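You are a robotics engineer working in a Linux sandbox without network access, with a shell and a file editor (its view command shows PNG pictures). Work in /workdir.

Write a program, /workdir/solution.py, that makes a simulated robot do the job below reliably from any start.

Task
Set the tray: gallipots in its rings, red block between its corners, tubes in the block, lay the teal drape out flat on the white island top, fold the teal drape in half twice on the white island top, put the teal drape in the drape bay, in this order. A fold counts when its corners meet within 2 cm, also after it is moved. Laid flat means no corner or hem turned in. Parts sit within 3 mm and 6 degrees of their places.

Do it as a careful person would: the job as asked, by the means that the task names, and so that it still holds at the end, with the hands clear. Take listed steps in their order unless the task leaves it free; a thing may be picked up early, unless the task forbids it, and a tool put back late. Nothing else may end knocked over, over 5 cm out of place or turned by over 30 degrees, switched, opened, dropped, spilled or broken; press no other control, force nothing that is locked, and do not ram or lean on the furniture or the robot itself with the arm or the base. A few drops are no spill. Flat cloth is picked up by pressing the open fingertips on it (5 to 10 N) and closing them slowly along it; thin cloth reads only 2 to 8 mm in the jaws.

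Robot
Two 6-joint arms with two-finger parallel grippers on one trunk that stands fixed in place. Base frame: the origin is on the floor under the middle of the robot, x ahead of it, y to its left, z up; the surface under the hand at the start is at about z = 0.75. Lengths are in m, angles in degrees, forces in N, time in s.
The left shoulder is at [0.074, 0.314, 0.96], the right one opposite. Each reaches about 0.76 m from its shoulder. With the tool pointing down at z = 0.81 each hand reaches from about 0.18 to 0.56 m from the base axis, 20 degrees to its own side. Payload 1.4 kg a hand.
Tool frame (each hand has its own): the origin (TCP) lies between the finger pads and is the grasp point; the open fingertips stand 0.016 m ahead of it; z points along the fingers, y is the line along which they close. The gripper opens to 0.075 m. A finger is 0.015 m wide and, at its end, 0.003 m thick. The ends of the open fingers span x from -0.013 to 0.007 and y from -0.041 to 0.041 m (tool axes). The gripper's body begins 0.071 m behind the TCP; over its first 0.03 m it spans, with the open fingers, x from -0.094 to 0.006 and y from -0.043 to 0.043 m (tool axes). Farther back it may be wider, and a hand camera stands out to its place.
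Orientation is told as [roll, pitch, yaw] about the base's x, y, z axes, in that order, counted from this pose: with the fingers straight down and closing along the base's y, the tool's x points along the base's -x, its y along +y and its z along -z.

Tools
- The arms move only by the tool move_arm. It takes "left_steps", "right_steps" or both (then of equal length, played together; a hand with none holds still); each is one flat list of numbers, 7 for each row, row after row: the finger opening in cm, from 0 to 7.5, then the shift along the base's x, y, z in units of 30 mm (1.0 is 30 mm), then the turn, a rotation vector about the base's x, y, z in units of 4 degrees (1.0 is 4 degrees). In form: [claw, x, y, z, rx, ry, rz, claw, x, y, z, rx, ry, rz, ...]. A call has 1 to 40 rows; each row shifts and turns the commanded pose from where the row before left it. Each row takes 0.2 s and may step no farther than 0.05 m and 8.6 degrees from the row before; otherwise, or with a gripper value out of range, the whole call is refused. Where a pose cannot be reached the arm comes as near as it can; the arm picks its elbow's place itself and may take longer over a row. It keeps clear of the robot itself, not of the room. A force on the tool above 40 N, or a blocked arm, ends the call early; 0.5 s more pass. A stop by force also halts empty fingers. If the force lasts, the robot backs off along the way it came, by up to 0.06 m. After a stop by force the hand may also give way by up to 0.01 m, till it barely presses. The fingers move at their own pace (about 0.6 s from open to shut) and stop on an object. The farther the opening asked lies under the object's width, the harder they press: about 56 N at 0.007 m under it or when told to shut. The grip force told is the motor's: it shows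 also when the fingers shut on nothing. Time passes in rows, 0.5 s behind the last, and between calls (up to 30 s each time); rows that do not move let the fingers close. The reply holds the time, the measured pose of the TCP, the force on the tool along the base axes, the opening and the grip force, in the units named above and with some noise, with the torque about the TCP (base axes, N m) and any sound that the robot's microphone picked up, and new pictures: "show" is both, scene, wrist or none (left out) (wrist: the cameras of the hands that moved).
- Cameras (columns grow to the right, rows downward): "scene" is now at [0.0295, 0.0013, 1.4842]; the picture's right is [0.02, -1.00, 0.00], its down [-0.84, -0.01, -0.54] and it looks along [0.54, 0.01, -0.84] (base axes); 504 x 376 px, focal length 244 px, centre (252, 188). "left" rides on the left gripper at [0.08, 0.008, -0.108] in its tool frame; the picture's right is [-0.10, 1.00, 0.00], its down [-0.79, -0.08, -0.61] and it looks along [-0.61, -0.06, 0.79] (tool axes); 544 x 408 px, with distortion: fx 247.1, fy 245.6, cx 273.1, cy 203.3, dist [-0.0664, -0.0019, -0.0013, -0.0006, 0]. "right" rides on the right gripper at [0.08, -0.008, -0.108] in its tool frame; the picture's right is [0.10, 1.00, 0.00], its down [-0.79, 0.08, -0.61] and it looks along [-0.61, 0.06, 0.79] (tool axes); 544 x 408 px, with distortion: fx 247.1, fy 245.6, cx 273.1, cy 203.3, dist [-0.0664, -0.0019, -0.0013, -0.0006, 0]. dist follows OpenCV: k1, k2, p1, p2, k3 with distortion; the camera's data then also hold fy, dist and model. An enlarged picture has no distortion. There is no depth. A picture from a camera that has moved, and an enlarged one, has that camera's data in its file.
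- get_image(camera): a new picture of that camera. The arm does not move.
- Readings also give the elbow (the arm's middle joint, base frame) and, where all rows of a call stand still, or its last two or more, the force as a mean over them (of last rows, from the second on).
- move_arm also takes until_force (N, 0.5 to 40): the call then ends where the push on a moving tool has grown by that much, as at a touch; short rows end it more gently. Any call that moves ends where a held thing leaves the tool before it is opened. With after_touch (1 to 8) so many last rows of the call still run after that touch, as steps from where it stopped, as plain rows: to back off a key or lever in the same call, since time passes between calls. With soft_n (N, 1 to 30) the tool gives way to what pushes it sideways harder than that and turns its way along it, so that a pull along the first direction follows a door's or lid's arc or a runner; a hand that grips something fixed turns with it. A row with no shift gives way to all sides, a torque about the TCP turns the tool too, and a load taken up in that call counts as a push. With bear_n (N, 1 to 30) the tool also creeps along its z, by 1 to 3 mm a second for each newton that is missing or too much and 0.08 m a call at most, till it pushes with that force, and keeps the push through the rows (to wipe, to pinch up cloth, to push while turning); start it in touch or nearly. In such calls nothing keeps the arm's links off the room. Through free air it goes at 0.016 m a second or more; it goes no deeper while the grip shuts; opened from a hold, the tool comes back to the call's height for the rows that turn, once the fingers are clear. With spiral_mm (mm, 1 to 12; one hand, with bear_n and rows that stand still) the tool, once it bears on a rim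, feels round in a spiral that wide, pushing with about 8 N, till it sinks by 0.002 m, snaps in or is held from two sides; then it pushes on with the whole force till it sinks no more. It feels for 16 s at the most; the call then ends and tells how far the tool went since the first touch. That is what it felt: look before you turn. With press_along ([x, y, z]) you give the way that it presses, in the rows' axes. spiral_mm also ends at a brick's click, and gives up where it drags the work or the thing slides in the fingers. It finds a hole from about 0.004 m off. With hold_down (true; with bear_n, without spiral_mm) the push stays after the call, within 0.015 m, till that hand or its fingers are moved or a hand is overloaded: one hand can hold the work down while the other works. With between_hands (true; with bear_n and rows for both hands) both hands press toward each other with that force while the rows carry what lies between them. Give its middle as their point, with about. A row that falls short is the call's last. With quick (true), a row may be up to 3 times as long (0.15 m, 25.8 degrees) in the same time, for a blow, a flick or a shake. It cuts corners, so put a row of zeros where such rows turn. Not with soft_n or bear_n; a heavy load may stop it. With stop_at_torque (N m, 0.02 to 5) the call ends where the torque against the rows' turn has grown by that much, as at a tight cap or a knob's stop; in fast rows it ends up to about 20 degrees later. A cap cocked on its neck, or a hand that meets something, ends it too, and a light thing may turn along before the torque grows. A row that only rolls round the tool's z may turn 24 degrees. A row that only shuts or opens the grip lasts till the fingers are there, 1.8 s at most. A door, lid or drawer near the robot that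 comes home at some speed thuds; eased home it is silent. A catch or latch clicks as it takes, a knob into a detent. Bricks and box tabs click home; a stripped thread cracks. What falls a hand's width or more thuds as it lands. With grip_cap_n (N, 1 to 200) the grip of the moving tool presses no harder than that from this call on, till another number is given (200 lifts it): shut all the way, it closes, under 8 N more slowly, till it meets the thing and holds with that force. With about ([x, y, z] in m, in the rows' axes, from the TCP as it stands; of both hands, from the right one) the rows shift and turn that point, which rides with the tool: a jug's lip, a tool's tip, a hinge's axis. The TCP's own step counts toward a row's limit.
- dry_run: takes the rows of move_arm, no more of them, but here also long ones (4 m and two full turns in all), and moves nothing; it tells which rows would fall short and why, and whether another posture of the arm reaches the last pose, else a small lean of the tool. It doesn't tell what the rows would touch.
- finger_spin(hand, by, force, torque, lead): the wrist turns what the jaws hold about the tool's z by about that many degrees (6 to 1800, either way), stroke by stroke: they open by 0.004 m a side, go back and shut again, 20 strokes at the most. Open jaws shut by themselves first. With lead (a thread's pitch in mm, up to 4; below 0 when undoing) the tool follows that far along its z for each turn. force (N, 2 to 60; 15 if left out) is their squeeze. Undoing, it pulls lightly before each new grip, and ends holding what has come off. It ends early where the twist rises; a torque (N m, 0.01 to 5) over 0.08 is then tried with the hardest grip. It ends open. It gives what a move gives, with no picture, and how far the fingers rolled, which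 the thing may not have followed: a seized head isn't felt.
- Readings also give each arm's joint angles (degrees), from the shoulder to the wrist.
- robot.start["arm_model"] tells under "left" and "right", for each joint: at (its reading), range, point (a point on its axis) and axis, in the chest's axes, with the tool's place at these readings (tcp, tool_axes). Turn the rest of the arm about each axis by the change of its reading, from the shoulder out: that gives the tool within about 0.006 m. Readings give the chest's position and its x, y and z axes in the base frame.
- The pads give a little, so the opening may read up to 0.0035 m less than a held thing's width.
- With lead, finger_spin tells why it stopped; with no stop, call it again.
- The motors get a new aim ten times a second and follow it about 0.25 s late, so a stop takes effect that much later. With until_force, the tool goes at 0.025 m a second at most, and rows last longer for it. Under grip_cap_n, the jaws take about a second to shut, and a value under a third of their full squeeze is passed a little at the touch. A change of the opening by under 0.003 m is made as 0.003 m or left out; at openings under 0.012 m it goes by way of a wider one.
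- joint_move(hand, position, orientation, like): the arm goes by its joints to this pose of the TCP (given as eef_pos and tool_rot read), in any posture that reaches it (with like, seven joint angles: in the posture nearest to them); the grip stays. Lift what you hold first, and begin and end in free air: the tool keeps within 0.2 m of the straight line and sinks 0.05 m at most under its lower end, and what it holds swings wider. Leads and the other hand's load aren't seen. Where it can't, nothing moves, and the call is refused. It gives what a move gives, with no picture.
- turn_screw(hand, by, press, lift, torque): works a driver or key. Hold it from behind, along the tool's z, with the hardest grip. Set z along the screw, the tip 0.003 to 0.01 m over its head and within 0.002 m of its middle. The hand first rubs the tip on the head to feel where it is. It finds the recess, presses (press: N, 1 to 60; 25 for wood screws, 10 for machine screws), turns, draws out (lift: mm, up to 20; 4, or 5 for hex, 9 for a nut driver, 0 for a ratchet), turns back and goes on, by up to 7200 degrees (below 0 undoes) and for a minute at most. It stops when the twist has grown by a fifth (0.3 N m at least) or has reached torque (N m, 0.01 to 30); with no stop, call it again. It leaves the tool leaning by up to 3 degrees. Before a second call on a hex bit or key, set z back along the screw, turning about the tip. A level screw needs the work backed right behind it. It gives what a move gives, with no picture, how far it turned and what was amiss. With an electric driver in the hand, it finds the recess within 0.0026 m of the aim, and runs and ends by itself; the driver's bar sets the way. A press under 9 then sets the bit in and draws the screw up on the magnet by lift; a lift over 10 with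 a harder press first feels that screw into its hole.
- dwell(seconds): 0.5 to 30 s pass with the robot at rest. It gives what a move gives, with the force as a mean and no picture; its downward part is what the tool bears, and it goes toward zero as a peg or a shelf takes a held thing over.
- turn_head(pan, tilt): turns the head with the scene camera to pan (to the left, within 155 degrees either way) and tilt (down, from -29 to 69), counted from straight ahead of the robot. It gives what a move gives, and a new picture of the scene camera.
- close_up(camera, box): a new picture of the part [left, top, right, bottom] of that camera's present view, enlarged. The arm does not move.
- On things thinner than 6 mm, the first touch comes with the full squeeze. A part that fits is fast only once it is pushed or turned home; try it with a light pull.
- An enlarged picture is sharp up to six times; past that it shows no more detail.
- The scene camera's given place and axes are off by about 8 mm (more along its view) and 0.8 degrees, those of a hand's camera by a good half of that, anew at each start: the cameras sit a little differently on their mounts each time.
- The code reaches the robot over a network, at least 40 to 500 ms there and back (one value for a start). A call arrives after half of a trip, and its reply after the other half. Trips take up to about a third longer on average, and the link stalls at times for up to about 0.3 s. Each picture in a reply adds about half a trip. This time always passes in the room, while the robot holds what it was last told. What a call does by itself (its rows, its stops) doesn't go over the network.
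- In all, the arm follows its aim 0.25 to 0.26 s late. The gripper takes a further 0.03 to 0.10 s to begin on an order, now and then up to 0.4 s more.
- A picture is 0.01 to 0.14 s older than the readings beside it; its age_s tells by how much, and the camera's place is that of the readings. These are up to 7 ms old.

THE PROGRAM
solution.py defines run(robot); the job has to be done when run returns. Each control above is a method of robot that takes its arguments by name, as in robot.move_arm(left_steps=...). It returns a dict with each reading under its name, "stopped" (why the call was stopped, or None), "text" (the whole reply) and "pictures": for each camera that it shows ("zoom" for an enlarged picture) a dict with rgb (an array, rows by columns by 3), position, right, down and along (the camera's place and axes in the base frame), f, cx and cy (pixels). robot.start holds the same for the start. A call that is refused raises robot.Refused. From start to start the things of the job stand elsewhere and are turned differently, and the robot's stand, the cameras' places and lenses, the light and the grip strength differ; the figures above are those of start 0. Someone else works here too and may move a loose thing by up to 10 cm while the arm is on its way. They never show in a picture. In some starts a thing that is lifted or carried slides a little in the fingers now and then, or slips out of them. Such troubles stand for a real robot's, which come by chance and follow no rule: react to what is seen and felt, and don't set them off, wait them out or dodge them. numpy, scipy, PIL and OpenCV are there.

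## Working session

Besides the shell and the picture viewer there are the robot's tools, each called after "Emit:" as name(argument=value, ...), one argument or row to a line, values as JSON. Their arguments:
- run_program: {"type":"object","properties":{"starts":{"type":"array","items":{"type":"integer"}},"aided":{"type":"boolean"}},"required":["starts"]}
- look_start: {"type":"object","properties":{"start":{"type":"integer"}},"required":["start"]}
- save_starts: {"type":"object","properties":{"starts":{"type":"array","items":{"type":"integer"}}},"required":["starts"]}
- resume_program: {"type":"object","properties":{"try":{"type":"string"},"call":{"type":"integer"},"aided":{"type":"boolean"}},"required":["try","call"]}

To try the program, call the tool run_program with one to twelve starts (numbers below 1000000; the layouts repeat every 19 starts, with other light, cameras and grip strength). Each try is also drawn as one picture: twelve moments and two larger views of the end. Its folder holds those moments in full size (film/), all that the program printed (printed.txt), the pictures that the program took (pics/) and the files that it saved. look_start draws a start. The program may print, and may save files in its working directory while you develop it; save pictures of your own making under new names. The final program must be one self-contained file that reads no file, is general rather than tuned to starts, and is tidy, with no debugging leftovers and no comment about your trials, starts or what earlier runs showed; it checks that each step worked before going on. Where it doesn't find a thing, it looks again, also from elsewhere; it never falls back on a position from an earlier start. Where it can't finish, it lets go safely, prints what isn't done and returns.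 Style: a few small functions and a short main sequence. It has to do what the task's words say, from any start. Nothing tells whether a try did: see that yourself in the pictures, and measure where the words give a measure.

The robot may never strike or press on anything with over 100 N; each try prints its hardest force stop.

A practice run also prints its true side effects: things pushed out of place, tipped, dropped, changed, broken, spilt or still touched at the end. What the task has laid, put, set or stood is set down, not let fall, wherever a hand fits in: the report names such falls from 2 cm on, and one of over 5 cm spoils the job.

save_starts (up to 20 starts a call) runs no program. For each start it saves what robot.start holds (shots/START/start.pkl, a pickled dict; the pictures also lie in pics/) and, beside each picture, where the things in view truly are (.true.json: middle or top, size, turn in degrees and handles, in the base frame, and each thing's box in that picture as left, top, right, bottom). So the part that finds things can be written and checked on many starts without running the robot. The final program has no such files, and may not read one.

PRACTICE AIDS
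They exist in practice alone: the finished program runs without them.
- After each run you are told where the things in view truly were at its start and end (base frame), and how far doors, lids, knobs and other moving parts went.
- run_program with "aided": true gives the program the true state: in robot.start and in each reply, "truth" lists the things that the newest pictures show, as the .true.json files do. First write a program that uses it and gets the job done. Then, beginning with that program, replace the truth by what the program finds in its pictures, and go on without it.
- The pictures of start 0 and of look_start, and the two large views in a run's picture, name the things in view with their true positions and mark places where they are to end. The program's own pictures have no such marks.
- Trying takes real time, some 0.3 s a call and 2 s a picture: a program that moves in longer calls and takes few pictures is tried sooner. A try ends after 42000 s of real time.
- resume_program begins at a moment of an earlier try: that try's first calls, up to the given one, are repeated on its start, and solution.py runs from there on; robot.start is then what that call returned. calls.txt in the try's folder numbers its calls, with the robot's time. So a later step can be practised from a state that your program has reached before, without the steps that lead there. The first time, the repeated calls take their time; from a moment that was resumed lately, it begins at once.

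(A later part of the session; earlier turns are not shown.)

```bash
cd /workdir && cat b.sh && cat dev/p1_base.py
```

```text
#!/bin/bash
# development build: parts + debug hooks + experiment
cd /workdir; cat dev/p[0-9]_*.py dev/dbg.py "$@" > solution.py; python3 -m py_compile solution.py && date
"""Sets the transfer tray, then spreads the teal drape, folds it twice and lays it in its bay."""
import cv2
import numpy as np
from scipy.optimize import least_squares
from scipy.spatial.transform import Rotation

TOP = 0.75                     # height of the island top
FLOOR = TOP + 0.004            # height of the tray's floor
UP = np.array([0.0, 0.0, 1.0])
FINGERS_DOWN = np.diag([-1.0, 1.0, -1.0])
OPEN = 0.075


class Failed(Exception):
    """A step did not work, and trying again has not helped."""


# ---------------------------------------------------------------- geometry

def turn(vector):
    return cv2.Rodrigues(np.asarray(vector, float))[0]


def turn_between(a, b):
    return Rotation.from_matrix(b[:3, :3] @ a[:3, :3].T).as_rotvec()


def frame(origin, axes=np.eye(3)):
    pose = np.eye(4)
    pose[:3, :3], pose[:3, 3] = axes, origin
    return pose


def shifted(pose, shift, spin=(0, 0, 0)):
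    """The pose moved, and turned about its own origin, in base axes."""
    return frame(pose[:3, 3] + shift, turn(spin) @ pose[:3, :3])


def gap(a, b):
    return np.r_[b[:3, 3] - a[:3, 3], turn_between(a, b)]


def placed(pose, points):
    return np.asarray(points, float) @ pose[:3, :3].T + pose[:3, 3]


def level(xy, z):
    return np.array([xy[0], xy[1], z])


def unit(vector):
    return vector / np.linalg.norm(vector, axis=-1, keepdims=True)


def heading(vector):
    return np.degrees(np.arctan2(vector[1], vector[0]))


def toward(yaw):
    return np.array([np.cos(np.radians(yaw)), np.sin(np.radians(yaw)), 0.0])


def wrapped(angle, period=360):
    return (angle + period / 2) % period - period / 2


def hand_pose(point, yaw, lean=0.0):
    """Tool pose with a level closing line, the fingers leaning towards yaw."""
    return frame(point, turn(UP * np.radians(yaw)) @ turn([0, -np.radians(lean), 0]) @ FINGERS_DOWN)


class View:
    """A picture with its camera: `told` is the camera's pose as read, `pose` the corrected one."""

    def __init__(self, picture, correct):
        axes = np.stack([picture["right"], picture["down"], picture["along"]], axis=1)
        self.told = frame(picture["position"], Rotation.from_matrix(axes).as_matrix())
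        self.correct = correct
        self.pose = correct(self.told)
        self.lens = np.array([[picture["f"], 0, picture["cx"] - 0.5],
                              [0, picture.get("fy", picture["f"]), picture["cy"] - 0.5], [0, 0, 1]])
        self.dist = np.array(picture.get("dist", np.zeros(5)), float)
        self.rgb = balanced(picture["rgb"])
        self.size = np.array(self.rgb.shape[1::-1])

    @property
    def origin(self):
        return self.pose[:3, 3]

    def project(self, points):
        local = placed(np.linalg.inv(self.pose), points)
        flat = local[..., :2] / np.maximum(local[..., 2:], 1e-3)
        x, y = np.moveaxis(np.clip(flat, -1.6, 1.6), -1, 0)
        k1, k2, p1, p2, k3 = self.dist
        r2 = x * x + y * y
        k = 1 + r2 * (k1 + r2 * (k2 + r2 * k3))
        bent = [x * k + 2 * p1 * x * y + p2 * (r2 + 2 * x * x), y * k + 2 * p2 * x * y + p1 * (r2 + 2 * y * y)]
        return np.stack(bent, axis=-1) * self.lens.diagonal()[:2] + self.lens[:2, 2]

    def local_rays(self, pixels):
        pixels = np.asarray(pixels, float).reshape(-1, 1, 2)
        if not len(pixels):
            return np.zeros((0, 3))
        flat = cv2.undistortPointsIter(pixels, self.lens, self.dist, None, None, (3, 20, 1e-6))[:, 0]
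        return np.c_[flat, np.ones(len(flat))]

    def rays(self, pixels):
        return self.local_rays(pixels) @ self.pose[:3, :3].T

    def on_level(self, pixels, z):
        return meet_level(self.origin, self.rays(pixels), z)

    def shows(self, pixels, margin=3):
        return np.all((pixels > margin) & (pixels < self.size - 1 - margin), axis=-1)

    def sample(self, image, points):
        return sample(image, self.project(points))


def meet_level(origin, rays, z):
    return origin + rays * ((z - origin[2]) / np.minimum(rays[:, 2], -1e-6))[:, None]


def sample(image, pixels):
    """Image values at fractional pixels, which come as rows by columns by 2."""
    pixels = pixels.astype(np.float32)
    return cv2.remap(image, pixels[..., 0], pixels[..., 1], cv2.INTER_LINEAR, borderMode=cv2.BORDER_REPLICATE)


def balanced(rgb):
    """The picture without its colour cast, judged from the pixels that are nearly grey."""
    some = rgb[::4, ::4].reshape(-1, 3).astype(np.float32)
    some = some[(some.max(1) < 250) & (some.min(1) > 0.55 * some.max(1)) & (some.min(1) > 50)]
    cast = np.median(some / some.mean(1, keepdims=True), axis=0) if len(some) > 50 else np.ones(3)
    return (rgb / cast).astype(np.float32)


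# ---------------------------------------------------------------- arms

JOINTS = [0, 1, 3, 4, 5, 6]                                    # the third reading is no joint
FRICTION = np.radians([0.2, 0.55, 0.45, 0.45, 0.4, 0.35])      # how far a moving joint trails its aim
STIFFNESS = np.array([80.0, 80, 80, 20, 10, 10])               # N m / rad
ELBOW_BENT = np.radians(32)


class Arm:
    """Kinematics of one arm, with the errors of its joint readings and of its camera's mount."""

    def __init__(self, side, start):
        model, chest = start["arm_model"][side], np.array(start["chest position"])
        self.side = side
        self.zero = np.radians(model["at"])[JOINTS]
        self.limits = np.radians(model["range"])[JOINTS] + np.radians([4, -4])
        self.limits[2, 0] = ELBOW_BENT
        self.points = np.array(model["point"])[JOINTS] + chest
        self.axes = unit(np.array(model["axis"])[JOINTS])
        self.tool = frame(model["tcp"] + chest, Rotation.from_matrix(np.transpose(model["tool_axes"])).as_matrix())
        self.offsets, self.mount = np.zeros(6), np.zeros(6)
        self.lead = np.array([-FRICTION, FRICTION])   # aim minus angle, turning down and up
        self.way = np.zeros(6)
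        self.read(start)
        self.aim, self.opening = self.angles, OPEN

    def read(self, reply):
        axes = Rotation.from_euler("xyz", reply[self.side + "_tool_rot"], degrees=True).as_matrix()
        told = frame(reply[self.side + "_eef_pos"], axes @ FINGERS_DOWN)
        self.angles = np.radians(reply[self.side + "_joint angles"])[JOINTS]
        pose, jacobian = self.forward(self.angles)
        weight = np.array([1, 1, 1, 0.1, 0.1, 0.1])
        self.angles = self.angles + damped_solve(jacobian * weight[:, None], gap(pose, told) * weight, 0.05)
        self.told = told
        self.width = reply[self.side + "_width"]
        self.force = np.array(reply[self.side + "_contact_force"])

    def forward(self, angles):
        """Tool pose and Jacobian at these joint angles."""
        chain, points, axes = np.eye(4), [], []
        for point, axis, angle in zip(self.points, self.axes, angles - self.zero):
            points.append(placed(chain, point))
            axes.append(chain[:3, :3] @ axis)
            spin = turn(axis * angle)
            chain = chain @ frame(point - spin @ point, spin)
        pose = chain @ self.tool
        return pose, np.vstack([np.cross(axes, pose[:3, 3] - points).T, np.transpose(axes)])

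    def solve(self, pose, angles=None):
        """Joint readings that put the tool at this true pose, and whether they reach it."""
        if angles is None:
            swing = np.radians(self.bearing(pose[:3, 3])) * self.axes[0, 2]
            angles = np.r_[swing, np.radians([25, 95, 50, 90, 0])]
        weight = np.array([1, 1, 1, 0.2, 0.2, 0.2])
        for _ in range(30):
            now, jacobian = self.forward(angles + self.offsets)
            error = gap(now, pose) * weight
            if np.linalg.norm(error) < 5e-5:
                break
            step = damped_solve(jacobian * weight[:, None], error, 0.01)
            angles = np.clip(angles + step * min(1, 0.4 / np.abs(step).max()), *self.limits.T)
        return angles, np.linalg.norm(error) < 1e-3

    def reaches(self, *poses):
        return all(self.solve(pose)[1] for pose in poses)

    def bearing(self, point):
        return heading(point - self.points[0])

    def true_tool(self, angles, told, offsets):
        return self.forward(angles + offsets)[0] @ np.linalg.inv(self.forward(angles)[0]) @ told

    @property
    def pose(self):
        return self.true_tool(self.angles, self.told, self.offsets)

    @property
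    def point(self):
        return self.pose[:3, 3]

    def camera_correction(self):
        """A function from the camera's told pose to its true one, for the present posture."""
        angles, told = self.angles, self.told

        def correct(camera, errors=None):
            errors = np.r_[self.offsets, self.mount] if errors is None else errors
            on_tool = shifted(np.linalg.inv(told) @ camera, errors[6:9], errors[9:])
            return self.true_tool(angles, told, errors[:6]) @ on_tool
        return correct

    def aims(self, poses, push):
        """Joint aims that follow the poses, leading friction and pushing with the given force."""
        angles, aims = self.angles, []
        for pose in poses:
            before, angles = angles, self.solve(pose, angles)[0]
            self.way = np.clip(self.way + (angles - before) / np.radians(0.06), -1, 1)
            lead = (self.lead[0] * (1 - self.way) + self.lead[1] * (1 + self.way)) / 2
            aims.append(angles + lead + self.forward(angles)[1][:3].T @ push / STIFFNESS)
        self.goal = angles
        return aims

    def learn_lead(self):
        short = np.clip(self.goal - self.angles, -0.01, 0.01) * 0.6
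        self.lead += np.outer([1, 0], short * (self.way < -0.5)) + np.outer([0, 1], short * (self.way > 0.5))
        self.lead = np.clip(self.lead, np.array([-3 * FRICTION, -FRICTION]), np.array([FRICTION, 3 * FRICTION]))

    def row(self, aim, opening):
        step = gap(self.forward(self.aim)[0], self.forward(aim)[0])
        self.aim = aim
        return [opening * 100, *(step[:3] / 0.03), *(np.degrees(step[3:]) / 4)]


def damped_solve(matrix, wanted, damping):
    return matrix.T @ np.linalg.solve(matrix @ matrix.T + damping ** 2 * np.eye(len(wanted)), wanted)


def steps_needed(a, b, shift, degrees):
    step = gap(a, b)
    return max(1, int(np.ceil(max(np.linalg.norm(step[:3]) / shift, np.degrees(np.linalg.norm(step[3:])) / degrees))))


class Rig:
    """The robot: moves its arms along true poses and takes pictures with corrected cameras."""

    def __init__(self, robot):
        self.robot = robot
        self.left, self.right = self.arms = [Arm(side, robot.start) for side in ("left", "right")]
        self.head_errors = np.zeros(6)
        self.scene = self.view(robot.start["pictures"]["scene"])

    def view(self, picture, arm=None):
        return View(picture, arm.camera_correction() if arm else self.correct_head)

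    def correct_head(self, camera, errors=None):
        errors = self.head_errors if errors is None else errors
        return camera @ frame(errors[:3], turn(errors[3:]))

    def call(self, tool, **arguments):
        reply = getattr(self.robot, tool)(**arguments)
        for arm in self.arms:
            if arm.side + "_eef_pos" in reply:
                arm.read(reply)
        return reply

    def look(self, arm=None):
        """A whole picture from this arm's camera, or from the head's."""
        camera = arm.side if arm else "scene"
        view = self.view(self.call("get_image", camera=camera)["pictures"][camera], arm)
        if not arm:
            self.scene = view
        return view

    def zoom(self, points):
        """A picture from the head's camera, enlarged to hold these points."""
        pixels, size = self.scene.project(points), self.scene.size
        half = size / 2 * np.clip((np.ptp(pixels, axis=0) / size).max(), 1 / 6, 1)
        middle = np.clip((pixels.min(0) + pixels.max(0)) / 2, half, size - half)
        box = [int(round(edge)) for edge in (*(middle - half), *(middle + half))]
        return self.view(self.call("close_up", camera="scene", box=box)["pictures"]["zoom"])

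    def play(self, aims, openings=None, **options):
        """Sends the arms through joint aims; returns why they were stopped, or None."""
        rows = {arm: [] for arm in aims}
        for index in range(len(next(iter(aims.values())))):
            ends = {arm: (arm.aim, aims[arm][index]) for arm in aims}
            parts = max(steps_needed(arm.forward(a)[0], arm.forward(b)[0], 0.047, 8) for arm, (a, b) in ends.items())
            for arm, (a, b) in ends.items():
                opening = openings[arm][index] if openings else arm.opening
                rows[arm] += [arm.row(a + (b - a) * (part + 1) / parts, opening) for part in range(parts)]
                arm.opening = opening
        for first in range(0, len(next(iter(rows.values()))), 40):
            steps = {arm.side + "_steps": np.ravel(rows[arm][first:first + 40]).tolist() for arm in aims}
            stopped = self.call("move_arm", **steps, **options)["stopped"]
            if stopped:
                for arm in aims:
                    arm.aim, arm.way = arm.angles, np.zeros(6)
                return stopped
        return None

    def move(self, paths, speed=0.18, push=(0, 0, 0), learn=True, **options):
        """Takes each arm in straight lines through its poses, all in step."""
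        last, poses = {arm: arm.pose for arm in paths}, {arm: [] for arm in paths}
        for index in range(len(next(iter(paths.values())))):
            count = max(steps_needed(last[arm], paths[arm][index], speed * 0.2, 6) for arm in paths)
            for arm in paths:
                step = gap(last[arm], paths[arm][index])
                poses[arm] += [shifted(last[arm], step[:3] * part, step[3:] * part)
                               for part in np.arange(1, count + 1) / count]
                last[arm] = paths[arm][index]
        stopped = self.play({arm: arm.aims(poses[arm], np.array(push)) for arm in paths}, **options)
        if learn and not stopped and not np.any(push):
            for arm in paths:
                arm.learn_lead()
        return stopped

    def settle(self, poses, within=0.001, tries=4):
        """Repeats a move until friction leaves the tools no farther off than that."""
        for _ in range(tries):
            off = {arm: [pose] for arm, pose in poses.items() if np.linalg.norm(pose[:3, 3] - arm.point) > within}
            if not off or self.move(off):
                break

    def grip(self, arms, opening, steps=1, **options):
        openings = {arm: np.linspace(arm.opening, opening, steps + 1)[1:] for arm in arms}
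        return self.play({arm: [arm.aim] * steps for arm in arms}, openings, **options)
```

```bash
cd /workdir && cat dev/p2_calib.py && cat dev/dbg.py && cat dev/e5.py
```

```text
# ---------------------------------------------------------------- outlines and shapes

def colours(view, blur=0.7):
    return cv2.split(cv2.GaussianBlur(view.rgb, (0, 0), blur))


def grown(mask, pixels):
    return cv2.dilate(mask.astype(np.uint8), np.ones((3, 3)), iterations=int(pixels)) > 0


def blobs(mask, least=10):
    """The connected parts of a mask, largest first."""
    count, labels, stats, _ = cv2.connectedComponentsWithStats(mask.astype(np.uint8))
    areas = stats[1:, cv2.CC_STAT_AREA]
    return [labels == index + 1 for index in np.argsort(-areas)[:40] if areas[index] >= least]


def pixels_of(mask):
    return np.argwhere(mask)[:, ::-1]


def outline(view, mask, shade):
    """Pixels round a mask, each moved to where the shade rises most steeply outwards."""
    contours = cv2.findContours(mask.astype(np.uint8), cv2.RETR_LIST, cv2.CHAIN_APPROX_NONE)[0]
    pixels = np.vstack([contour[:, 0] for contour in contours if len(contour) > 10] + [np.zeros((0, 2), int)])
    if not len(pixels):
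        return pixels
    pixels = pixels[::1 + len(pixels) // 1500]
    soft = cv2.GaussianBlur(mask.astype(np.float32), (0, 0), 1.2)
    slope = np.stack([cv2.Sobel(soft, -1, 1, 0), cv2.Sobel(soft, -1, 0, 1)], axis=-1)
    out = -unit(slope[pixels[:, 1], pixels[:, 0]] + 1e-6)
    steps = np.arange(-2.5, 4.1, 0.25)
    profile = sample(shade, pixels[:, None] + out[:, None] * steps[:, None])
    rise = profile[:, 4:] - profile[:, :-4]
    best, top = rise.argmax(1), rise.max(1)
    weight = np.maximum(rise - 0.6 * top[:, None], 0) * (np.abs(np.arange(rise.shape[1]) - best[:, None]) < 7)
    pixels = pixels + out * (weight @ steps[2:-2] / (weight.sum(1) + 1e-9))[:, None]
    return pixels[(top > 6) & (best > 0) & (best < rise.shape[1] - 1) & view.shows(pixels)]


def box_distance(x, y, half_x, half_y):
    dx, dy = np.abs(x) - half_x, np.abs(y) - half_y
    return np.hypot(np.maximum(dx, 0), np.maximum(dy, 0)) + np.minimum(np.maximum(dx, dy), 0)


def robust_fit(misses, start, scales):
    """Least squares that heeds outliers less and less."""
    for scale in scales:
        fit = least_squares(misses, start, loss="cauchy", f_scale=scale, max_nfev=25)
        start = fit.x
    return fit


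# ---------------------------------------------------------------- the tray's blue marks

# The tray's frame lies on its floor, in the middle of the row of marks, x towards the drape bay.
RINGS = np.array([[0, 0.092, 0], [0, 0.020, 0]])
CORNERS = np.array([0, -0.076, 0])
MARK_HEIGHT = 0.006
BAY = np.array([0.186, 0, 0])
TRAY_RIM = np.array([[-0.057, 0.13, 0.016], [-0.057, -0.13, 0.016], [0.313, -0.13, 0.016], [0.313, 0.13, 0.016]])


def marks_distance(points):
    """Distance of tray points from the rings and corners, which both widen towards their tops."""
    x, y, z = points.T
    flare = 0.0016 * np.maximum(0, 2 * z / MARK_HEIGHT - 1)
    radius = np.minimum(*[np.hypot(x, y - ring[1]) for ring in RINGS])
    x, y = np.abs(x) - 0.0205, np.abs(y - CORNERS[1]) - 0.0351
    wall, leg = (0.0032 - flare) / 2, 0.00685
    return np.minimum.reduce([np.maximum(radius - 0.02565, 0.02142 + flare - radius),
                              box_distance(x + wall, y + leg, wall, leg), box_distance(x + leg, y + wall, leg, wall)])


def marks_misses(camera, rays):
    """How far rays from a camera, posed in the tray's frame, are from grazing the marks."""
    rays = rays @ camera[:3, :3].T
    return np.min([marks_distance(meet_level(camera[:3, 3], rays, z)) for z in np.linspace(0, MARK_HEIGHT, 5)], axis=0)


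def blue_mask(view):
    red, green, blue = colours(view)
    blueness = (blue - red) / (blue + red + 8)
    sure = (blueness > 0.28) & (blue > green * 1.15) & (blue - red > 20)
    maybe = ((blueness > 0.17) & (blue > green * 1.05)) | (red < 22)
    return cv2.morphologyEx((maybe & grown(sure, max(3, view.lens[0, 0] / 60))).astype(np.uint8),
                            cv2.MORPH_CLOSE, np.ones((3, 3))) > 0


def tray_frame(place):
    return frame(level(place, FLOOR), turn(UP * place[2]))


def grid_of(xs, ys, z):
    return np.stack([*np.meshgrid(xs, ys, indexing="ij"), np.full((len(xs), len(ys)), z)], axis=-1)


def search_tray(view):
    """Where a whole picture shows the marks, as x, y and turn, or None."""
    red, _, blue = colours(view, 0.5)
    grid = grid_of(np.arange(0.1, 0.75, 0.002), np.arange(-0.5, 0.65, 0.002), FLOOR + MARK_HEIGHT / 2)
    blueness = view.sample(np.clip((blue - red) / (blue + red + 30), 0, 0.3), grid)
    patch = grid_of(np.arange(-35, 36) * 0.002, np.arange(-70, 71) * 0.002, 0.0)
    best = (0.45, None)
    for yaw in np.radians(np.arange(-30, 31, 3)):
        marks = marks_distance(patch.reshape(-1, 3) @ turn(UP * yaw)).reshape(patch.shape[:2]) < 0.0005
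        match = cv2.matchTemplate(blueness, cv2.GaussianBlur(marks.astype(np.float32), (0, 0), 1.3),
                                  cv2.TM_CCOEFF_NORMED)
        row, column = np.unravel_index(match.argmax(), match.shape)
        if match.max() > best[0]:
            best = (match.max(), np.r_[grid[row + 35, column + 70, :2], yaw])
    return best[1]


def sight_marks(view, tray, doubt=0.03, hidden=None):
    """The camera's pose in the tray's frame and the weight of that finding, or None."""
    pixels = outline(view, blue_mask(view), view.rgb[..., 0] * 0.8 + view.rgb[..., 1] * 0.2)
    if hidden is not None:
        pixels = pixels[~hidden[tuple(np.round(pixels).astype(int).T[::-1])]]
    guess, rays = np.linalg.inv(tray) @ view.pose, view.local_rays(pixels)
    near = marks_distance(meet_level(guess[:3, 3], rays @ guess[:3, :3].T, 0.003)) < doubt + 0.005
    rays = rays[near]
    if len(rays) < 120:
        return None

    def camera(twist):
        return frame(twist[:3], turn(twist[3:])) @ guess

    def misses(twist, skip=1):
        return np.r_[marks_misses(camera(twist), rays[::skip]), twist[3:] * 0.0003 / doubt * 0.2]
    grid = np.arange(-doubt, doubt + 1e-6, 0.005) if doubt > 0.005 else [0]
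    starts = sorted(([x, y, 0, 0, 0, 0] for x in grid for y in grid),
                    key=lambda twist: np.minimum(np.abs(misses(np.array(twist), 8)), 0.008).sum())
    rough = min((robust_fit(lambda twist: misses(twist, 4), start, [0.003, 0.001]) for start in starts[:3]),
                key=lambda fit: fit.cost)
    fit = robust_fit(misses, rough.x, [0.0004])
    if np.median(np.abs(fit.fun)) > 0.0005:
        return None
    spread = np.linalg.inv(fit.jac.T @ fit.jac + 1e-9 * np.eye(6)) * 0.0008 ** 2
    return camera(fit.x), spread


def sight_fingertips(view, arm):
    """Rays to the two open fingertips in the camera's axes, or None."""
    shade, tips = cv2.GaussianBlur(view.rgb.max(2), (0, 0), 0.7), []
    for column, row in view.project(placed(arm.pose, FINGERTIPS)).astype(int):
        part = cv2.resize(shade[row - 35:row + 45, column - 30:column + 30], None, fx=4, fy=4,
                          interpolation=cv2.INTER_CUBIC)
        dark, bright = np.percentile(part[-40:], 15), np.median(part[:60])
        finger = [blob for blob in blobs(part < dark + 0.4 * (bright - dark)) if blob[-1].any()]
        if bright < 2 * dark or not finger:
            return None
        columns, rows = pixels_of(finger[0]).T
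        tips.append([column - 30.4 + columns[rows < rows.min() + 8].mean() / 4, row - 35.4 + rows.min() / 4])
    return unit(view.local_rays(tips))


FINGERTIPS = np.array([[0.003, 0.0392, 0.0155], [0.003, -0.0392, 0.0155]])
ARM_DOUBT = np.r_[np.radians([0.4, 0.5, 0.7, 3, 3, 3]), [0.005] * 3, np.radians([0.45] * 3)]
HEAD_DOUBT = np.r_[0.006, 0.006, 0.012, np.radians([0.8] * 3)]
SIGHT_DOUBT = np.r_[[0.0007] * 3, np.radians([0.2] * 3)]


def calibrate(rig, place, sightings, fingertips):
    """Finds the tray's place and the errors of arms and cameras that agree with all sightings."""
    owners = {rig.left: slice(3, 15), rig.right: slice(15, 27), None: slice(27, 33)}
    doubts = np.r_[ARM_DOUBT, ARM_DOUBT, HEAD_DOUBT]
    weights = [np.linalg.cholesky(np.linalg.inv(spread + np.diag(SIGHT_DOUBT ** 2))).T for *_, spread in sightings]

    def misses(values):
        found = [values[3:] / doubts]
        for (arm, view, camera, _), weight in zip(sightings, weights):
            twist = np.linalg.inv(tray_frame(values)) @ view.correct(view.told, values[owners[arm]])
            found.append(weight @ gap(np.eye(4), twist @ np.linalg.inv(camera)))
        for arm, on_tool, rays in fingertips:
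            mount = values[owners[arm]][6:]
            expected = placed(np.linalg.inv(shifted(on_tool, mount[:3], mount[3:])), FINGERTIPS)
            found.append(np.ravel(unit(expected) - rays) / 0.003)
        return np.concatenate(found)
    values = least_squares(misses, np.r_[place, np.zeros(30)], loss="soft_l1", f_scale=2, x_scale=0.01).x
    for arm in rig.arms:
        arm.offsets, arm.mount = np.split(values[owners[arm]], 2)
    rig.head_errors = values[owners[None]]
    rig.scene.pose = rig.correct_head(rig.scene.told)
    return tray_frame(values)


def rest_pose(arm):
    side = np.sign(arm.points[0, 1])
    return hand_pose([0.17, side * 0.50, 0.94], side * 30)


def viewing_pose(arm, point, yaw, lean, distance):
    """A hand pose from which the camera sees the point above the fingertips."""
    pose = hand_pose(point, yaw, lean)
    eye, sight = np.array([0.08, 0, -0.108]), unit(np.array([-0.22, 0, 0.97]))
    return shifted(pose, -pose[:3, :3] @ (eye + sight * distance))


def get_bearings(rig):
    """Finds the tray, and learns from its marks how the cameras and the hands really stand."""
    rig.move({arm: [shifted(arm.pose, UP * (0.95 - arm.point[2])), rest_pose(arm)] for arm in rig.arms})
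    for pan, tilt in ((-6, 58), (15, 55), (-25, 55), (0, 45)):
        rig.scene = rig.view(rig.call("turn_head", pan=pan, tilt=tilt)["pictures"]["scene"])
        place = search_tray(rig.scene)
        if place is not None:
            break
    else:
        raise Failed("the tray's marks were not found")
    tray, sightings, fingertips = tray_frame(place), [], []
    view = rig.zoom(placed(tray, [[-0.04, 0.14, 0], [0.04, -0.14, 0]]))
    seen = sight_marks(view, tray, 0.015)
    if not seen:
        raise Failed("the tray's marks were not made out")
    sightings.append((None, view, *seen))
    for arm, views in ((rig.left, [(-35, 15), (25, 5), (0, 25), (-15, 10), (10, 18)]),
                       (rig.right, [(45, 20), (10, 20), (25, 28), (60, 25), (0, 12)])):
        wanted = len(sightings) + 3
        for yaw, lean in views:
            poses = [viewing_pose(arm, placed(tray, [0, y, 0]), yaw, lean, 0.23) for y in (0, -0.03, -0.06, -0.09)]
            rig.move({arm: [next((pose for pose in poses if arm.reaches(pose)), poses[-1])]})
            view = rig.look(arm)
            seen, tips = sight_marks(view, tray), sight_fingertips(view, arm)
            if seen:
                sightings.append((arm, view, *seen))
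            if tips is not None:
                fingertips.append((arm, np.linalg.inv(arm.told) @ view.told, tips))
            if len(sightings) == wanted:
                break
        if len(sightings) < wanted - 1:
            raise Failed(f"the {arm.side} hand's camera did not find the tray's marks")
        rig.move({arm: [rest_pose(arm)]})
    return calibrate(rig, place, sightings, fingertips)


# ---- development only
import builtins, pickle, time
np.set_printoptions(precision=4,suppress=True,linewidth=200)
_LOG=open("log.txt","w")
def log(*a): builtins.print(*a,file=_LOG,flush=True)
TRUTH={}
_call=Rig.call
_N=[0]
_T=[time.process_time()]
def call(self,tool,**kw):
    cpu=time.process_time()-_T[0]
    r=_call(self,tool,**kw); _N[0]+=1; _T[0]=time.process_time()
    if r.get('truth'):
        names={t['name'] for t in r['truth']}
        for n in names: TRUTH[n]=[t for t in r['truth'] if t['name']==n]
    s=f"#{_N[0]} {tool} t={r.get('time')}"+(f" cpu={cpu:.1f}" if cpu>1 else '')
    for a in self.arms:
        if a.side+'_steps' in kw:
            e=''
            if hasattr(a,'goal'): e='err '+str(((a.forward(a.angles)[0]-a.forward(a.goal)[0])[:3,3]*1000).round(1))
            s+=f" | {a.side[0]} n={len(kw[a.side+'_steps'])//7} at {a.point} {e} F{a.force} w={a.width} g={r[a.side+'_grasp_force']}"
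    s+=' '+str({k:v for k,v in kw.items() if not k.endswith('_steps')} or '')
    extra=[l for l in r['text'].split('\n') if not l.startswith(('time','left_','right_','chest','head','left joints','right joints')) and 'times; it has' not in l]
    log(s,*extra)
    return r
Rig.call=call
_view=Rig.view
VIEWS=[]
def view(self,picture,arm=None):
    v=_view(self,picture,arm); v.n=_N[0]
    pickle.dump(dict(n=_N[0],picture={k:x for k,x in picture.items()},pose=v.pose,side=arm and arm.side,tool=arm.pose if arm else None,width=arm.width if arm else None,arms=[a.pose for a in self.arms]),open(f'view_{_N[0]:03d}.pkl','wb'))
    return v
Rig.view=view
def dump(rig,name,**extra):
    pickle.dump(dict(arms=[{k:v for k,v in a.__dict__.items()} for a in rig.arms],head=rig.head_errors,scene=(rig.scene.told,rig.scene.lens),n=_N[0],**extra),open(name+'.pkl','wb'))
    log('DUMP',name,'at call',_N[0])
def drape_truth(rig):
    t=TRUTH.get('teal drape')
    if t: log('DRAPE',{k:v for k,v in t[0].items() if k not in('name','corners')}); return np.array(t[0]['own_corners'])
def run(robot):
    rig=Rig(robot)
    tray=get_bearings(rig)
    log('tray',tray[:3,3],heading(tray[:3,0]),TRUTH['transfer tray'][0]['centre'])
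    for a in rig.arms: log(a.side,np.degrees(a.offsets),a.mount[:3]*1000,np.degrees(a.mount[3:]))
    log('head',rig.head_errors[:3]*1000,np.degrees(rig.head_errors[3:]))
    arm=rig.left; rng=np.random.default_rng(0)
    for k in range(5):
        p=hand_pose(placed(tray,[0,rng.uniform(-0.08,0.09),0.05]),rng.uniform(-40,20),rng.uniform(0,20))
        rig.move({arm:[shifted(p,UP*0.05),p]}); log('settle'); rig.settle({arm:p},0.0005)
        v=rig.look(arm); s=sight_marks(v,tray,0.005)
        if s: d=gap(np.eye(4),np.linalg.inv(tray)@v.pose@np.linalg.inv(s[0])); log('MODEL ERR',d[:3]*1000,np.degrees(d[3:]))
        p=shifted(p,np.r_[rng.uniform(-0.003,0.003,2),0]); log('nudge'); rig.settle({arm:p},0.0005)
    rig.grip([arm],0); rig.look(arm); rig.grip([arm],OPEN); rig.look(arm)
    rig.move({arm:[shifted(arm.pose,UP*0.08),rest_pose(arm)]})
    arm=rig.right
    for p,lean in (([0.27,-0.6,0],0),([0.62,-0.3,0],28)):
        p=np.array(p)+[tray[0,3]-0.3,tray[1,3]-0.18,TOP+0.016]
        if lean: p[0]=0.64
        P=hand_pose(p,arm.bearing(p),lean)
        rig.move({arm:[shifted(P,UP*0.1),shifted(P,UP*0.02)]}); rig.grip([arm],0)
        rig.move({arm:[shifted(P,UP*0.003)]},speed=0.04)
        for F in (2,5,10,15,5):
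            rig.move({arm:[shifted(P,-UP*0.001)]},push=-UP*F); log('PUSH',F,np.degrees(arm.angles-arm.aim),arm.forward(arm.angles)[1][2])
        rig.move({arm:[shifted(P,UP*0.1)]})
```

```bash
cd /workdir && ls runs/007_start3 runs/007_start14 && cat runs/007_start3/log.txt | cut -c1-260 && echo ---- && cat runs/007_start14/log.txt | cut -c1-260
```

```text
runs/007_start14:
calls.txt
film
film.png
log.txt
pics
printed.txt
solution.py
view_000.pkl
view_002.pkl
view_003.pkl
view_005.pkl
view_007.pkl
view_009.pkl
view_012.pkl

runs/007_start3:
calls.txt
film
film.png
log.txt
pics
printed.txt
solution.py
view_000.pkl
view_002.pkl
view_003.pkl
view_005.pkl
view_007.pkl
view_009.pkl
view_012.pkl
view_014.pkl
view_016.pkl
view_018.pkl
view_020.pkl
#1 move_arm t=4.0 | l n=16 at [0.169  0.5003 0.9403] err [-1.   0.3  0.3] F[ 2.   1.8 -0.1] w=0.075 g=0.0 | r n=16 at [ 0.1671 -0.4993  0.941 ] err [-2.9  0.7  1. ] F[-1.2  3.6 -2. ] w=0.075 g=0.1 
#2 turn_head t=5.5 {'pan': -6, 'tilt': 58}
#3 close_up t=None {'camera': 'scene', 'box': [142, 193, 226, 256]}
#4 move_arm t=10.0 | l n=12 at [0.3417 0.2151 0.874 ] err [-0.7 -0.   0.1] F[-3.6  1.7  0. ] w=0.075 g=0.0 
#5 get_image t=None {'camera': 'left'} taken
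#6 move_arm t=14.0 | l n=11 at [0.3607 0.22   0.8723] err [-0.4 -2.  -0.1] F[-3.8  0.1 -0.2] w=0.075 g=0.1 
#7 get_image t=None {'camera': 'left'} taken
#8 move_arm t=17.0 | l n=6 at [0.3201 0.2154 0.8704] err [-1.1  1.4 -1.3] F[ 1.6 -0.1  0. ] w=0.075 g=0.0 
#9 get_image t=None {'camera': 'left'} taken
#10 move_arm t=20.9 | l n=10 at [0.1695 0.5017 0.9387] err [-0.5  1.7 -1.3] F[-0.5 -3.7 -1.5] w=0.075 g=0.0 
#11 move_arm t=25.7 | r n=19 at [0.3366 0.147  0.8732] err [ 1.4  1.8 -0. ] F[-5.8 -9.2 -1.8] w=0.075 g=0.0 
#12 get_image t=None {'camera': 'right'} taken
#13 move_arm t=28.9 | r n=6 at [0.3316 0.153  0.8735] err [-0.2  1.2  0.2] F[-4.4 -6.7 -1.5] w=0.075 g=0.0 
#14 get_image t=None {'camera': 'right'} taken
#15 move_arm t=31.5 | r n=3 at [0.3185 0.2058 0.8728] err [0.7 4.  2.4] F[-0.7 -2.6 -0.4] w=0.075 g=0.0 
#16 get_image t=None {'camera': 'right'} taken
#17 move_arm t=34.6 | r n=6 at [0.3337 0.1939 0.874 ] err [ 1.1 -0.4  2.3] F[0.5 2.8 0.1] w=0.075 g=0.0 
#18 get_image t=None {'camera': 'right'} taken
#19 move_arm t=38.8 | r n=11 at [0.3378 0.1066 0.8536] err [ 0.3 -2.  -0.1] F[-5.8 -8.3 -1.6] w=0.075 g=0.0 
#20 get_image t=None {'camera': 'right'} taken
----
#1 move_arm t=3.1 | l n=12 at [0.1708 0.4988 0.9399] err [ 0.8 -1.2 -0.1] F[1.6 2.1 1. ] w=0.0749 g=0.1 | r n=12 at [ 0.1677 -0.4987  0.9393] err [-2.3  1.3 -0.7] F[-1.7  3.1 -1.5] w=0.0749 g=0.1 
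#2 turn_head t=4.5 {'pan': -6, 'tilt': 58}
#3 close_up t=None {'camera': 'scene', 'box': [178, 204, 262, 267]}
#4 move_arm t=8.7 | l n=13 at [0.3068 0.0627 0.8727] err [ 0.4 -0.4 -1.2] F[-4.1  4.9 -0.6] w=0.0749 g=0.1 
#5 get_image t=None {'camera': 'left'} taken
#6 move_arm t=12.4 | l n=11 at [0.3255 0.0704 0.8745] err [0.4 0.4 2.1] F[-4.7  3.2 -0.5] w=0.0749 g=0.1 
#7 get_image t=None {'camera': 'left'} taken
#8 move_arm t=15.1 | l n=6 at [0.2842 0.0634 0.8718] err [-1.   1.4  0.1] F[ 2.  -3.5 -0.2] w=0.0749 g=0.0 
#9 get_image t=None {'camera': 'left'} taken
#10 move_arm t=18.0 | l n=13 at [0.227  0.2866 0.9065] err [  57.  -213.4  -33.5] F[ 1.6 -0.6  0. ] w=0.0749 g=0.0  left hand out of reach, approached as far as the arm can: row 7 (row 7: the arm would meet the robot's body; short by 0.015 m and 1.0 degrees)
#11 move_arm t=19.8 | r n=16 at [ 0.2069 -0.3359  0.9196] err [ -92.3 -389.1   46.4] F[ 3.  -1.   0.2] w=0.0749 g=0.1  right hand out of reach, approached as far as the arm can: row 5 (row 5: the arm would meet the robot's body; short by 0.01 m and 1.0 degrees
#12 get_image t=None {'camera': 'right'} taken
```

```bash
cd /workdir && cat tmp/mont.py; ls runs/007_start3/pics runs/007_start14/pics; python3 tmp/mont.py tmp/m.png 3 1 runs/007_start3/pics/*right.png; cat runs/007_start14/calls.txt | cut -c1-300
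```

```text
import sys,cv2,numpy as np
# usage: mont.py out cols scale files...
out,cols,sc=sys.argv[1],int(sys.argv[2]),float(sys.argv[3])
ims=[]
for f in sys.argv[4:]:
    im=cv2.imread(f)
    im=cv2.resize(im,None,fx=sc,fy=sc,interpolation=cv2.INTER_AREA if sc<1 else cv2.INTER_CUBIC)
    p=f.split('/')
    lab=p[-1][:-4] if len(p)<3 else p[1].replace('start','s')+' '+p[-1][:-4]
    cv2.putText(im,lab,(3,12),0,0.45,(0,0,255),1)
    ims.append(im)
h=max(i.shape[0] for i in ims); w=max(i.shape[1] for i in ims)
rows=-(-len(ims)//cols)
M=np.zeros((rows*h,cols*w,3),np.uint8)
for k,im in enumerate(ims):
    r,c=divmod(k,cols); M[r*h:r*h+im.shape[0],c*w:c*w+im.shape[1]]=im
cv2.imwrite(out,M)
runs/007_start14/pics:
000_left.json
000_left.png
000_right.json
000_right.png
000_scene.json
000_scene.png
002_scene.json
002_scene.png
003_zoom.json
003_zoom.png
005_left.json
005_left.png
008_left.json
008_left.png
010_left.json
010_left.png
014_right.json
014_right.png

runs/007_start3/pics:
000_left.json
000_left.png
000_right.json
000_right.png
000_scene.json
000_scene.png
002_scene.json
002_scene.png
003_zoom.json
003_zoom.png
005_left.json
005_left.png
008_left.json
008_left.png
010_left.json
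010_left.png
014_right.json
014_right.png
017_right.json
017_right.png
020_right.json
020_right.png
022_right.json
022_right.png
025_right.json
025_right.png
1 3.1 s move_arm
2 4.5 s turn_head
3 5.0 s close_up
4 8.7 s move_arm
5 9.0 s get_image
6 12.4 s move_arm
7 12.7 s get_image
8 15.1 s move_arm
9 15.4 s get_image
10 18.0 s move_arm
11 19.8 s move_arm
12 20.1 s get_image
```

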